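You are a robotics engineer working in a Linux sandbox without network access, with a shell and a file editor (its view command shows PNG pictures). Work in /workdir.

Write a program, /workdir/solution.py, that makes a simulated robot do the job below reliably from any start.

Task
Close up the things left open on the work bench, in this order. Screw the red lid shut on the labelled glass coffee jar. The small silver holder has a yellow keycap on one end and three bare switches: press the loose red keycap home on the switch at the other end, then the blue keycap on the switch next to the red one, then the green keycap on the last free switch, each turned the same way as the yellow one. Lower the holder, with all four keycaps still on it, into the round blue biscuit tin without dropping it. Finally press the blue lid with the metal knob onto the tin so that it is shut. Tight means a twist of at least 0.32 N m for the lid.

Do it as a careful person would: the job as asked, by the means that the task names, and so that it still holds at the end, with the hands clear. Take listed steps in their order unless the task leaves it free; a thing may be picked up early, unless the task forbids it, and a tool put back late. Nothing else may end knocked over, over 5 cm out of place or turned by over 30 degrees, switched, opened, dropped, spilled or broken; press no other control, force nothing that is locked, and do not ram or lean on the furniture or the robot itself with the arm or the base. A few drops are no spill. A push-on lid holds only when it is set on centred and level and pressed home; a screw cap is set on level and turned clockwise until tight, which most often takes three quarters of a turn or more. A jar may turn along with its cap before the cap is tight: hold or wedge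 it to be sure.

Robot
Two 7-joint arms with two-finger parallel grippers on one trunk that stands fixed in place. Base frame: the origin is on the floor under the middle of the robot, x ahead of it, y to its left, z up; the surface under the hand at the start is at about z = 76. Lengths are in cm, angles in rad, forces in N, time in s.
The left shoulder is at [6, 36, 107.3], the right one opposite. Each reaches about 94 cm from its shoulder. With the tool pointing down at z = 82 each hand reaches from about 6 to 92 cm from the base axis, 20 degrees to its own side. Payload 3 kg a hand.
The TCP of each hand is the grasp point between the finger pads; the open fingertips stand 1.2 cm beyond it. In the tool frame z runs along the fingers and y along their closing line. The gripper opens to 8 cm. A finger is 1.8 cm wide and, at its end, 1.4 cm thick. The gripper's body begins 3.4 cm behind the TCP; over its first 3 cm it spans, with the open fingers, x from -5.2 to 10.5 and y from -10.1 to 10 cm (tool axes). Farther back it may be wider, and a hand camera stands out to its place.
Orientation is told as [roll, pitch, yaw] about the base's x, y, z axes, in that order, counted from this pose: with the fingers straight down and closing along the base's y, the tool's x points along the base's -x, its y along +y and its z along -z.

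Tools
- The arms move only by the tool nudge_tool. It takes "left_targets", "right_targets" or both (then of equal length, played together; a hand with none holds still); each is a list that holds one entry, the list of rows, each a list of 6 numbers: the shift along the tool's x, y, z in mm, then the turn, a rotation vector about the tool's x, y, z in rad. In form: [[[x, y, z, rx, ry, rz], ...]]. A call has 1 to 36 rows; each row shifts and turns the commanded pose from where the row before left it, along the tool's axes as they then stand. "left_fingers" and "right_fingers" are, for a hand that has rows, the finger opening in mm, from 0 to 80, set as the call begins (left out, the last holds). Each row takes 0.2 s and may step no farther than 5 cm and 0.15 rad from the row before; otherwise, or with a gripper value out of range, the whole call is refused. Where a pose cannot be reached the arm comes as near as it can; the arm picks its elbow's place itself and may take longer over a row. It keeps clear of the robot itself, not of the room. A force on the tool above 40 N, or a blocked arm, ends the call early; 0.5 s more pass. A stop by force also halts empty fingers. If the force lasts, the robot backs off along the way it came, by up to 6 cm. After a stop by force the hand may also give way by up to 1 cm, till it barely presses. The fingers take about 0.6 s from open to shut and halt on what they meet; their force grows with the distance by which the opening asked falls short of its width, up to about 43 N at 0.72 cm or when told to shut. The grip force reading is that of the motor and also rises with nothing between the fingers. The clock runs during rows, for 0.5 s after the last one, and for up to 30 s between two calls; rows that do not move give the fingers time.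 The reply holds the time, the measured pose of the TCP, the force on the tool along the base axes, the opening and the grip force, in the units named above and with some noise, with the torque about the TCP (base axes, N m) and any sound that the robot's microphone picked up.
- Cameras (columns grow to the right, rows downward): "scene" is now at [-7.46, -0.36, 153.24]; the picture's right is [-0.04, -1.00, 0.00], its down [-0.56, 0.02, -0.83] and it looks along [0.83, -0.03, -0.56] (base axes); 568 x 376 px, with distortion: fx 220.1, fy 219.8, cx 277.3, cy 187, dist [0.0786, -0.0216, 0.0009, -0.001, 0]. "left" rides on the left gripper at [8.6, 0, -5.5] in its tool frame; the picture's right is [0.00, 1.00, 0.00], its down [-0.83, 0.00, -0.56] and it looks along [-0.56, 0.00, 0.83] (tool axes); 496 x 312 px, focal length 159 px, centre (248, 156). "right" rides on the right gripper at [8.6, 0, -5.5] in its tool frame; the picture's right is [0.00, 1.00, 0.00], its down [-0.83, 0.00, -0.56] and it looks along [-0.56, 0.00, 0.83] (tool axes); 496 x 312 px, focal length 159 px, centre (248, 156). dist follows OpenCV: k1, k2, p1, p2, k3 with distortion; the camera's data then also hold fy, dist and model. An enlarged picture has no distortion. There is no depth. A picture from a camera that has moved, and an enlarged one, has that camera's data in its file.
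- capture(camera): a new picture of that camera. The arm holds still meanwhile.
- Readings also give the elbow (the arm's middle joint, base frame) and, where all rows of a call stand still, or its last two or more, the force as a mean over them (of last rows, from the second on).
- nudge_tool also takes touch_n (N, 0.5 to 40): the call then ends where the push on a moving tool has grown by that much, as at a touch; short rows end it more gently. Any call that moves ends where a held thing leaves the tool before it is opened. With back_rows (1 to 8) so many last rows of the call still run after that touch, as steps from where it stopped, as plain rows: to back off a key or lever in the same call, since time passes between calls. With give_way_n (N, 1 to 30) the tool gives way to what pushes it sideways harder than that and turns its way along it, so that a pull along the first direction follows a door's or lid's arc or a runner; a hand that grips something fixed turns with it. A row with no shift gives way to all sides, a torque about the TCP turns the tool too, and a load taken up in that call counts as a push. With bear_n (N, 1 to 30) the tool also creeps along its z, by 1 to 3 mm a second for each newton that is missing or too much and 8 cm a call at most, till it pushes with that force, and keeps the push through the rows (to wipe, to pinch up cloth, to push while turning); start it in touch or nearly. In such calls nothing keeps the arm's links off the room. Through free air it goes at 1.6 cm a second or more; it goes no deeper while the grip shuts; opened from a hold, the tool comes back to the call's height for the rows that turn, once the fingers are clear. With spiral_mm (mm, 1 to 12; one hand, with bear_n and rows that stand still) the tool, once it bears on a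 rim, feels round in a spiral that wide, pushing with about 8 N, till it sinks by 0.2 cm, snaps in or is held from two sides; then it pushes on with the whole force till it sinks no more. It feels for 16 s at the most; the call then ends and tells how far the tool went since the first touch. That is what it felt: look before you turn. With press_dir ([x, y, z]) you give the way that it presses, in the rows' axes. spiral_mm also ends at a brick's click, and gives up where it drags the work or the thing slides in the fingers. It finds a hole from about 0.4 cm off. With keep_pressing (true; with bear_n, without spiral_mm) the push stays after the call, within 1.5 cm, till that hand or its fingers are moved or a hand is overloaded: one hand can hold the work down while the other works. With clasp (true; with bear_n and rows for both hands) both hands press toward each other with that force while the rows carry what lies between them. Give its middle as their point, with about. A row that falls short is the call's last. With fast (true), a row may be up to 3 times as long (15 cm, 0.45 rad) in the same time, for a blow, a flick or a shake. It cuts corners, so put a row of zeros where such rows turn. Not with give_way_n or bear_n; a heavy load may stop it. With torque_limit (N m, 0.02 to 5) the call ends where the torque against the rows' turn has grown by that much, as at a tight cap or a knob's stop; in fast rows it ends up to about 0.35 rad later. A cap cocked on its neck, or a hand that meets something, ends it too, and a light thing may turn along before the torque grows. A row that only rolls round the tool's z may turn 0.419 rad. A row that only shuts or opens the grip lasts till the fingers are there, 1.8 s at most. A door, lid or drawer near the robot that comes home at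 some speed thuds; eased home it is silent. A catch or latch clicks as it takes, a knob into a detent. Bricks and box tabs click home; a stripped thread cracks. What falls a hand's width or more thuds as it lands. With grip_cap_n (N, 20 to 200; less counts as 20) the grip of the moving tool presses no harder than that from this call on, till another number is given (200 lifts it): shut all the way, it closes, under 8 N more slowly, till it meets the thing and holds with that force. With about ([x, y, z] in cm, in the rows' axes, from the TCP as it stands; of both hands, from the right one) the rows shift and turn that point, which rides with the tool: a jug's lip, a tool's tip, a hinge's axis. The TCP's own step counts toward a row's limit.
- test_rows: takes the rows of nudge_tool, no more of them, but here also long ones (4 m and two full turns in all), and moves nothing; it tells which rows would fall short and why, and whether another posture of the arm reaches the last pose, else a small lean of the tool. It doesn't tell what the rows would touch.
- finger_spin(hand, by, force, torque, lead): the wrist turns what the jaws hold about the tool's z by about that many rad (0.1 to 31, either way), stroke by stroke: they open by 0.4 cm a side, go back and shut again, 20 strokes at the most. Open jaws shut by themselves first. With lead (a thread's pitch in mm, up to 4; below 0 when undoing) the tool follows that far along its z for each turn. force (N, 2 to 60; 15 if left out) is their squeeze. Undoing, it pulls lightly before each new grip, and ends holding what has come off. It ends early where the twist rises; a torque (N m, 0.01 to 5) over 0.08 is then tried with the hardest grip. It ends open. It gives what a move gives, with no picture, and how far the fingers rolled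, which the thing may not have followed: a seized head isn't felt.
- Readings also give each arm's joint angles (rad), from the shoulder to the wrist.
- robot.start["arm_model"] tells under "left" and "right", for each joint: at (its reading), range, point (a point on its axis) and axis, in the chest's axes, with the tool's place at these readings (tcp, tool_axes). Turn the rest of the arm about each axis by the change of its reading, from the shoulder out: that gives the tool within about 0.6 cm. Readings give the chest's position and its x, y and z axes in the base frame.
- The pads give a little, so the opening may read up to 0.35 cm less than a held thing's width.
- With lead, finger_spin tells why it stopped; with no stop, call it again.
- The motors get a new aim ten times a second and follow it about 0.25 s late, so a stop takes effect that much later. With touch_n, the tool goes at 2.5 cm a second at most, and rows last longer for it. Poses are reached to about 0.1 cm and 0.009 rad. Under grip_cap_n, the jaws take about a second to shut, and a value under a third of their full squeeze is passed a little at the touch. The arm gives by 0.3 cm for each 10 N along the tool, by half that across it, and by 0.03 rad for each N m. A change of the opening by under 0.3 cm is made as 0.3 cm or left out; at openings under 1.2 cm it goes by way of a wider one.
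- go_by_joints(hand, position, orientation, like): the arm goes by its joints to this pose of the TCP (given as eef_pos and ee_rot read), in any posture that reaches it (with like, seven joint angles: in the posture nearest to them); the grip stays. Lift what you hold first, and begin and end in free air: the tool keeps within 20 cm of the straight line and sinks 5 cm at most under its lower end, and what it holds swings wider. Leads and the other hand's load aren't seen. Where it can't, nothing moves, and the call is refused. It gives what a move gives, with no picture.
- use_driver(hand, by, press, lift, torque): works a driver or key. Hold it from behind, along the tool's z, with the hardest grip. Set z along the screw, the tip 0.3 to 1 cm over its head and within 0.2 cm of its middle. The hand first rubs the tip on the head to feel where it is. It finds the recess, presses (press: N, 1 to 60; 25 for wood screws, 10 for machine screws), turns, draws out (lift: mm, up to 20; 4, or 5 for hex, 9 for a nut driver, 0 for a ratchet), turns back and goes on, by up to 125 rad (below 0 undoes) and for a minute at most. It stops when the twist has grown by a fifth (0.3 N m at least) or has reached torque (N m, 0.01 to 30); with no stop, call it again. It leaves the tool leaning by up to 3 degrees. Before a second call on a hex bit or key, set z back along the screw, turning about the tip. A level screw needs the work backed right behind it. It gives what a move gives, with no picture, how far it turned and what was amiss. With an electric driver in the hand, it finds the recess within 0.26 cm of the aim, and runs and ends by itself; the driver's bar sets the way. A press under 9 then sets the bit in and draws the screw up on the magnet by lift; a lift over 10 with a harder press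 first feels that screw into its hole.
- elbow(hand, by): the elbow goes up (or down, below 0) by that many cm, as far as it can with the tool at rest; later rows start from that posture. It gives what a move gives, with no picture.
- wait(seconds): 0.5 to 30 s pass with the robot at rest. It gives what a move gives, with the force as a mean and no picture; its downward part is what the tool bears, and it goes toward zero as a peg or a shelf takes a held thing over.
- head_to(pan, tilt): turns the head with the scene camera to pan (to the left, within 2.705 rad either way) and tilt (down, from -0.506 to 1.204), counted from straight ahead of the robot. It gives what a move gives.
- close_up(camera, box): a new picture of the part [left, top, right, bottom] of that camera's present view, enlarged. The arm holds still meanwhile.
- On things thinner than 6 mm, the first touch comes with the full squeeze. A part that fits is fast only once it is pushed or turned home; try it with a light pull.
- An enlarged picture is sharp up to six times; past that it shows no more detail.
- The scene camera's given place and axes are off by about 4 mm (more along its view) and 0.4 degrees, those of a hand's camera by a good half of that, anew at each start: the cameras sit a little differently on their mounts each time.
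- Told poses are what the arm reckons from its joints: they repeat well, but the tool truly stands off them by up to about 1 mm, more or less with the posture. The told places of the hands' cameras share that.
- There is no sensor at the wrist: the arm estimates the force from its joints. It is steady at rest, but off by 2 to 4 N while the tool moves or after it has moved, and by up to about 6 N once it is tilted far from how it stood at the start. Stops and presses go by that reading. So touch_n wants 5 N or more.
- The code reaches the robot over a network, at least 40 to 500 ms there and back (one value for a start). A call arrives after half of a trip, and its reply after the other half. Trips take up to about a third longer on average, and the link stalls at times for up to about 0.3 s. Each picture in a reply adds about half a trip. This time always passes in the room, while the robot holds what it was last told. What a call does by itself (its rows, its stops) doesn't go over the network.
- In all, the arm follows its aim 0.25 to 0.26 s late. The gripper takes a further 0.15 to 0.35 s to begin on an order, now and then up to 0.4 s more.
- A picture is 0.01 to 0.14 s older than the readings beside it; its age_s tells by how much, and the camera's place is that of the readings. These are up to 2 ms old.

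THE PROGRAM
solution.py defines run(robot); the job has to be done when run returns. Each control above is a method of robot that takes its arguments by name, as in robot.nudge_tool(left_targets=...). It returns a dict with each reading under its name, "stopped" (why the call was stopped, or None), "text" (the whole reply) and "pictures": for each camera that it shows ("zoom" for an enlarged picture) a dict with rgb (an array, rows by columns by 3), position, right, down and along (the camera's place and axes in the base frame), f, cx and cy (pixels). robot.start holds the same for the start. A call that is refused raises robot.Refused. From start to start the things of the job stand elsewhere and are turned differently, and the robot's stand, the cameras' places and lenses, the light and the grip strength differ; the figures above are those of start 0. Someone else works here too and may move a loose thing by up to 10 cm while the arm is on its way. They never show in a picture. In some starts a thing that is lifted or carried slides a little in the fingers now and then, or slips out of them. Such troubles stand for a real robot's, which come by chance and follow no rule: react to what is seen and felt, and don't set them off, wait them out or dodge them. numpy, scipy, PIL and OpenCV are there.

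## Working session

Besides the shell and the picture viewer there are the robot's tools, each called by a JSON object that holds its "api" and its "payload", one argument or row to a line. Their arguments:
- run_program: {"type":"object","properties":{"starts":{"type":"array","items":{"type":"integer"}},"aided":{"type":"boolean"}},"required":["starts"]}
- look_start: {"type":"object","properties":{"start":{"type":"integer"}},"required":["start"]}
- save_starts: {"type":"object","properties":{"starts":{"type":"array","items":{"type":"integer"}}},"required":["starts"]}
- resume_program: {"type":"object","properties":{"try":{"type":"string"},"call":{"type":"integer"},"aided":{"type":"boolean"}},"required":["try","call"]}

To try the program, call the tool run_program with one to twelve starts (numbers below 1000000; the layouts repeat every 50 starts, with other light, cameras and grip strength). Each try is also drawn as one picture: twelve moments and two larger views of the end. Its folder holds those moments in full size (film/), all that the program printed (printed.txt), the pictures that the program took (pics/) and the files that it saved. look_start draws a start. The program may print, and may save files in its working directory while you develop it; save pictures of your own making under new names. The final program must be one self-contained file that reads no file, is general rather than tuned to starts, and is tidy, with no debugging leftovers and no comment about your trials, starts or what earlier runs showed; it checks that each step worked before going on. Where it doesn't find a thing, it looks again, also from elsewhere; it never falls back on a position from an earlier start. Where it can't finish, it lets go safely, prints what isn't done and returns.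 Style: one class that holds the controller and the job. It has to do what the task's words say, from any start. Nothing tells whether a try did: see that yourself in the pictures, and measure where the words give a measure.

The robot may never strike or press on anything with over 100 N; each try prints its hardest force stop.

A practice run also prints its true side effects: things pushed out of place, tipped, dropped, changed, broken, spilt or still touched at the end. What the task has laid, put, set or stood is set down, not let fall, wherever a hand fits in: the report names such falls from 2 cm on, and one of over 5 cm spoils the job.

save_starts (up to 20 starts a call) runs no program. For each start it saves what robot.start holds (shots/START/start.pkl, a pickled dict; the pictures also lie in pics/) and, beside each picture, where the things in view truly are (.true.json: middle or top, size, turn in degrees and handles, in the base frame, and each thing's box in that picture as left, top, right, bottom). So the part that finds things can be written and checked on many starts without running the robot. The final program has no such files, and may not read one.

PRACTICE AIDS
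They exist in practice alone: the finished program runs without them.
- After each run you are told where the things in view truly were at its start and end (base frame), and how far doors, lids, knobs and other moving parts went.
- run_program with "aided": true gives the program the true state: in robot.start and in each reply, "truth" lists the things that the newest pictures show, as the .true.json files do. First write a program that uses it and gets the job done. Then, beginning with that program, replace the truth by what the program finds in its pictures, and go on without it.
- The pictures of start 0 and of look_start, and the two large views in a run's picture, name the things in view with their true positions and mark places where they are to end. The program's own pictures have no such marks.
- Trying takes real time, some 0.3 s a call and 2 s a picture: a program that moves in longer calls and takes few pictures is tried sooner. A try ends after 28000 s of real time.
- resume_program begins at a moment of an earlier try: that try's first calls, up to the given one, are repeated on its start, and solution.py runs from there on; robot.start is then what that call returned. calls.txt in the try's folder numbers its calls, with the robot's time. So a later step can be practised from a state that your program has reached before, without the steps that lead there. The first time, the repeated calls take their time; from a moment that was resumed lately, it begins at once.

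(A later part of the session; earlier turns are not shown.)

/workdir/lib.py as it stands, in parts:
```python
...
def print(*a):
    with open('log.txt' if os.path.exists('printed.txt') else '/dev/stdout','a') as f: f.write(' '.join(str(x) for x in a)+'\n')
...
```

```bash
cd /workdir && ls runs/058_start40 runs/058_start40/film; ls runs/058_start40/pics | tail -12; tail -45 runs/058_start40/calls.txt | cut -c1-170; cat mz.py
```

```text
runs/058_start40:
calls.txt
film
film.png
pics
printed.txt
solution.py

runs/058_start40/film:
00_0s.png
01_29s.png
02_55s.png
03_103s.png
04_142s.png
05_193s.png
06_251s.png
07_312s.png
08_394s.png
09_513s.png
10_640s.png
11_756s.png
330_zoom.json
330_zoom.png
332_zoom.json
332_zoom.png
342_zoom.json
342_zoom.png
353_zoom.json
353_zoom.png
355_zoom.json
355_zoom.png
357_zoom.json
357_zoom.png
294 657.4 s nudge_tool
295 659.9 s nudge_tool
296 661.9 s elbow
297 670.0 s nudge_tool
298 673.7 s nudge_tool
299 674.1 s close_up
300 676.3 s nudge_tool
301 677.5 s nudge_tool
302 678.6 s nudge_tool
303 679.7 s nudge_tool
304 687.6 s nudge_tool
305 689.6 s nudge_tool
306 691.5 s nudge_tool
307 694.5 s nudge_tool
308 696.1 s nudge_tool
309 698.6 s nudge_tool
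310 699.0 s close_up
311 701.2 s nudge_tool
312 701.6 s close_up
313 705.8 s nudge_tool
314 706.2 s close_up
315 707.7 s nudge_tool
316 712.2 s nudge_tool
317 713.4 s nudge_tool
318 714.4 s nudge_tool
319 715.6 s nudge_tool
320 717.9 s nudge_tool
321 722.2 s nudge_tool
322 723.3 s nudge_tool
323 724.4 s nudge_tool
324 725.5 s nudge_tool
325 729.1 s nudge_tool
326 731.2 s nudge_tool
327 732.3 s nudge_tool
328 735.1 s nudge_tool
329 736.6 s nudge_tool
330 738.5 s nudge_tool
331 740.8 s nudge_tool
332 742.7 s nudge_tool
333 744.0 s nudge_tool
334 745.5 s nudge_tool
335 747.4 s nudge_tool
336 749.1 s nudge_tool
337 754.2 s nudge_tool
338 756.0 s nudge_tool
import sys,glob,cv2,numpy as np,json,os
d,a,b=sys.argv[1],int(sys.argv[2]),int(sys.argv[3]); W=int(sys.argv[4]) if len(sys.argv)>4 else 6
fs=sorted((int(os.path.basename(f).split('_')[0]),f) for f in glob.glob('/workdir/runs/%s/pics/*_zoom.png'%d))
ims=[]
for n,f in fs:
    if a<=n<=b:
        im=cv2.resize(cv2.imread(f),(248,156),interpolation=cv2.INTER_AREA); j=json.load(open(f[:-3]+'json'))
        cv2.putText(im,'%d %s'%(n,np.round(j['position']).astype(int).tolist()),(2,14),0,.45,(255,255,255),1,cv2.LINE_AA); ims.append(im)
while len(ims)%W: ims.append(ims[0]*0)
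cv2.imwrite('/tmp/m.png',np.vstack([np.hstack(ims[i:i+W]) for i in range(0,len(ims),W)]))
```

```bash
cd /workdir && cat > fin.py <<'E'
import sys,glob,cv2,numpy as np,os
tiles=[]; ends=[]
for d in sorted(glob.glob('runs/'+sys.argv[1]+'_*')):
    fs=sorted((int(os.path.basename(f).split('_')[0]),f) for f in glob.glob(d+'/pics/*_zoom.png'))
    im=cv2.imread(fs[-2][1]); hsv=cv2.cvtColor(im,cv2.COLOR_BGR2HSV)
    m=((hsv[...,0]>45)&(hsv[...,0]<85)&(hsv[...,1]>110)&(hsv[...,2]>40)).astype(np.uint8)
    h,w=m.shape; yy,xx=np.mgrid[:h,:w]; m[np.hypot(yy-h/2,xx-w/2)>.45*h]=0
    n,l,s,c=cv2.connectedComponentsWithStats(m); k=1+s[1:,4].argmax(); cx,cy=c[k].astype(int)
    r=int(.24*h); p=cv2.copyMakeBorder(im,r,r,r,r,0)[cy:cy+2*r,cx:cx+2*r]
    p=cv2.resize(p,(390,390),interpolation=cv2.INTER_CUBIC); cv2.putText(p,d[-2:],(4,22),0,.8,(255,255,255),2); tiles.append(p)
    e=cv2.imread(sorted(glob.glob(d+'/film/*'))[-1]); H,W=e.shape[:2]
    e=cv2.resize(e[int(.3*H):int(.68*H),int(.2*W):int(.8*W)],(600,250),interpolation=cv2.INTER_CUBIC); cv2.putText(e,d[-2:],(4,22),0,.8,(255,255,255),2); ends.append(e)
def mont(t,W):
    while len(t)%W: t.append(t[0]*0)
    return np.vstack([np.hstack(t[i:i+W]) for i in range(0,len(t),W)])
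cv2.imwrite('/tmp/caps.png',mont(tiles,4)); cv2.imwrite('/tmp/ends.png',mont(ends,2)); print(im.shape,H,W)
E
python fin.py 058
```

```text
(312, 496, 3) 400 640
```

View /tmp/caps.png

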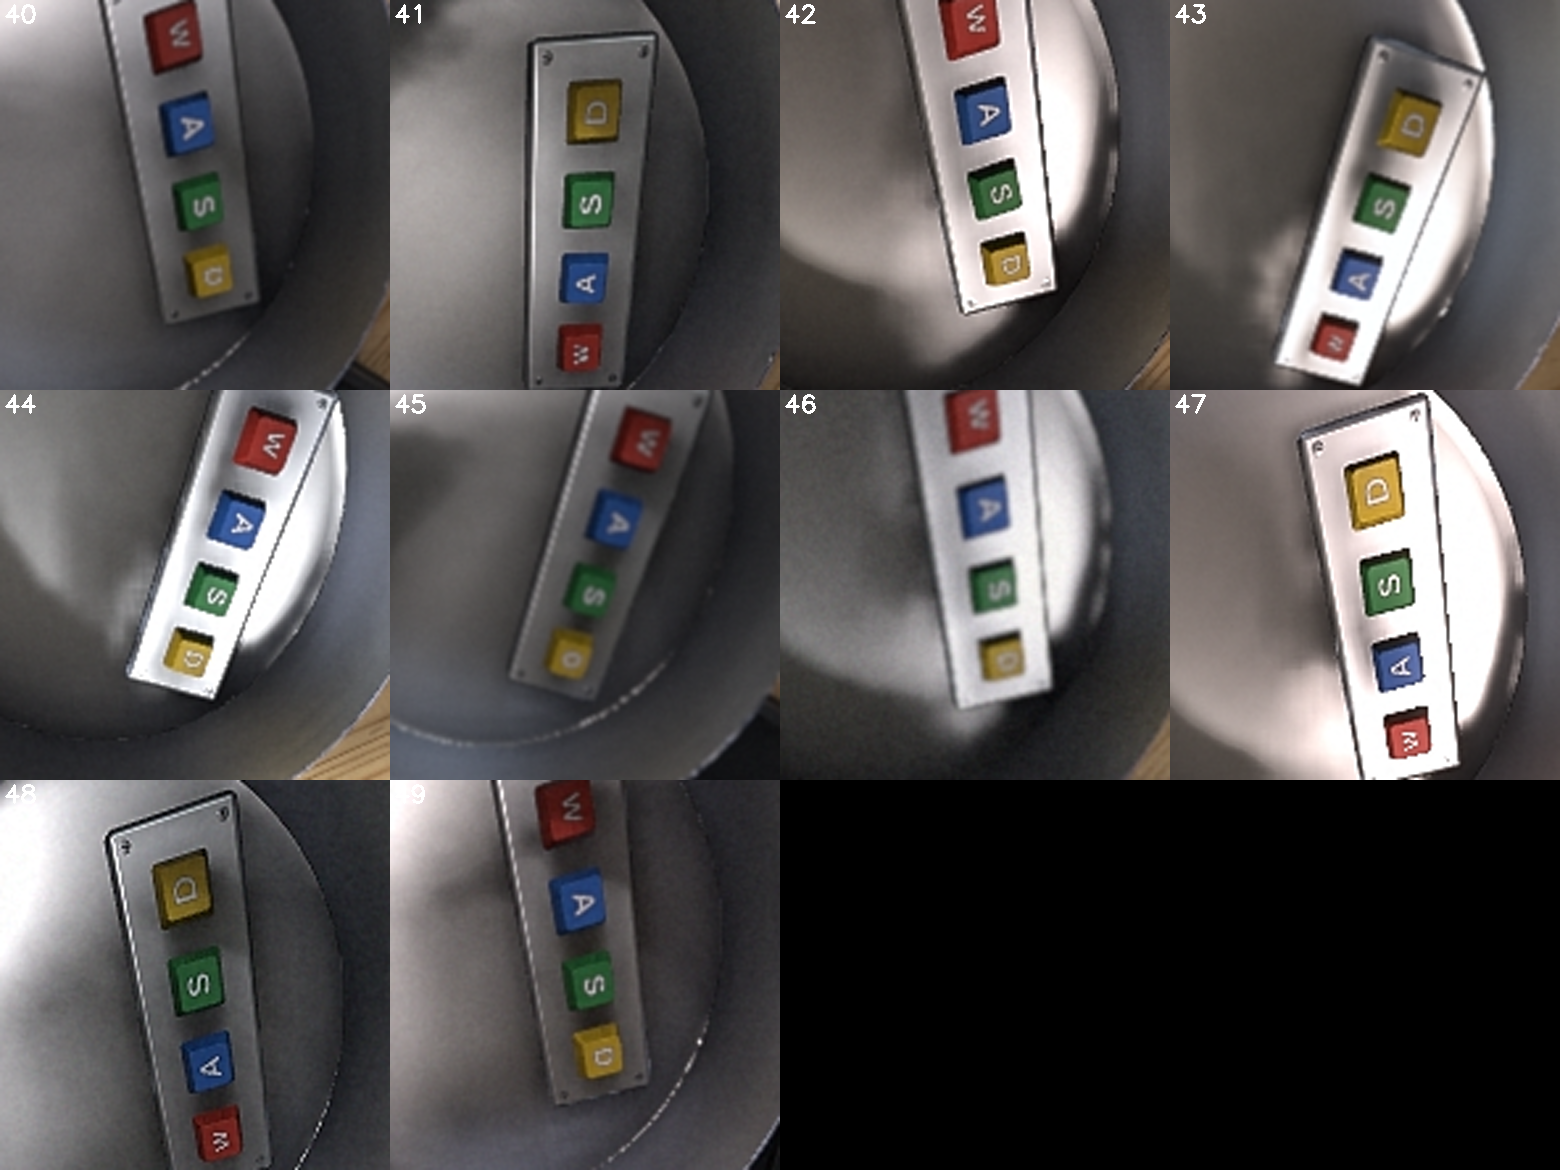

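View /tmp/ends.png

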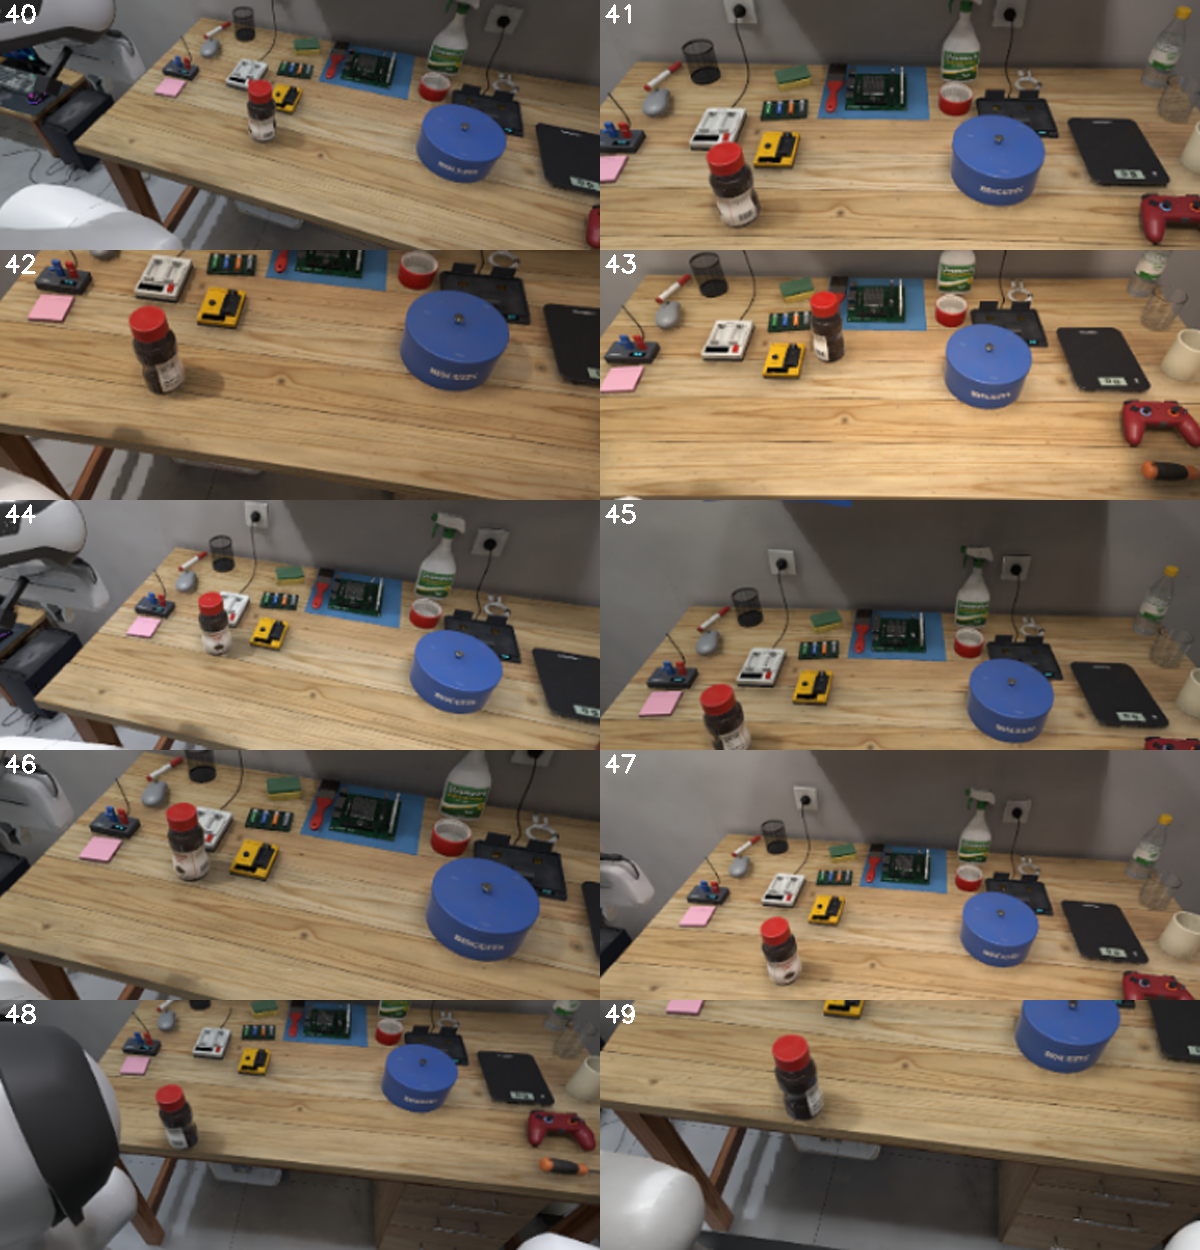

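```bash
cd /workdir && for s in 45 47 48; do echo == $s; grep -vE "^[0-9]+ [0-9.]+ s [a-z_]+$" runs/058_start$s/calls.txt | cut -c1-200 | head -20; done; cat runs/058_start48/printed.txt; cmp solution.py job.py && cmp solution.py runs/058_start40/solution.py && echo same
```

```text
== 45
== 47
== 48
done: finding the things
done: reading the yellow keycap
done: screwing the jar shut
trouble: the red keycap slipped
done: fitting the red keycap
done: fitting the blue keycap
done: fitting the green keycap
done: lowering the holder into the tin
done: shutting the tin
done: standing the jar back
same
```

```bash
cd /workdir && ls runs/058_start48/pics | grep png | tr '\n' ' '; python mz.py 058_start48 105 215 6
```

```text
000_left.png 000_right.png 000_scene.png 004_left.png 007_left.png 009_left.png 012_left.png 014_left.png 017_left.png 022_right.png 025_right.png 027_right.png 030_right.png 032_right.png 035_right.png 041_zoom.png 047_right.png 049_right.png 052_right.png 056_right.png 062_left.png 064_left.png 067_left.png 070_left.png 073_zoom.png 074_zoom.png 076_zoom.png 084_zoom.png 085_zoom.png 098_zoom.png 122_zoom.png 135_zoom.png 137_zoom.png 139_zoom.png 152_zoom.png 154_zoom.png 169_zoom.png 172_zoom.png 181_zoom.png 186_zoom.png 188_zoom.png 196_zoom.png 202_left.png 204_left.png 206_left.png 208_left.png 211_left.png 213_left.png 216_right.png 218_right.png 221_right.png 223_right.png 225_right.png 227_right.png 233_zoom.png 235_zoom.png 237_zoom.png 249_zoom.png 251_zoom.png 260_zoom.png 264_zoom.png 266_zoom.png 274_zoom.png 276_zoom.png 277_zoom.png 293_zoom.png 295_zoom.png 305_zoom.png 307_zoom.png 308_zoom.png 327_zoom.png 331_zoom.png 341_zoom.png 345_zoom.png 358_zoom.png 360_zoom.png 364_zoom.png 375_zoom.png 377_zoom.png 386_zoom.png 388_zoom.png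 389_zoom.png 403_zoom.png 406_zoom.png 413_zoom.png 421_zoom.png 424_zoom.png 426_zoom.png 
```

View /tmp/m.png

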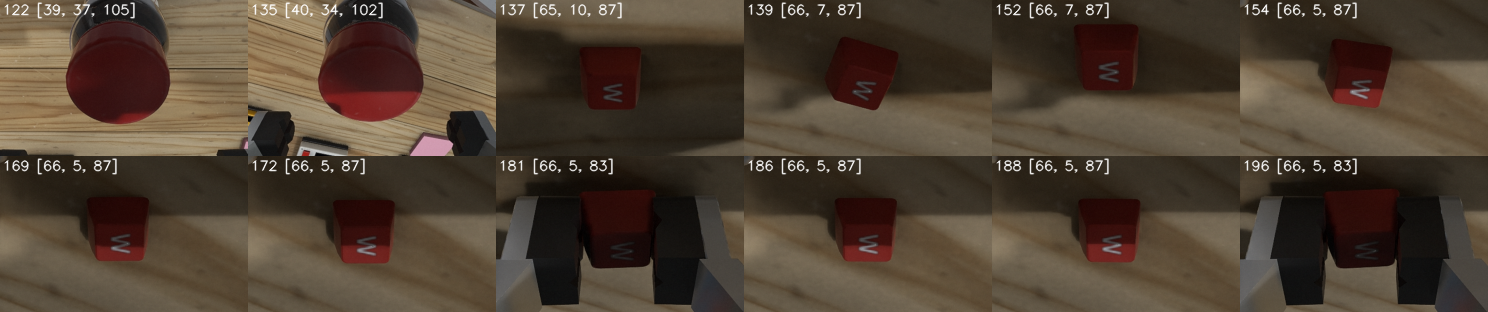

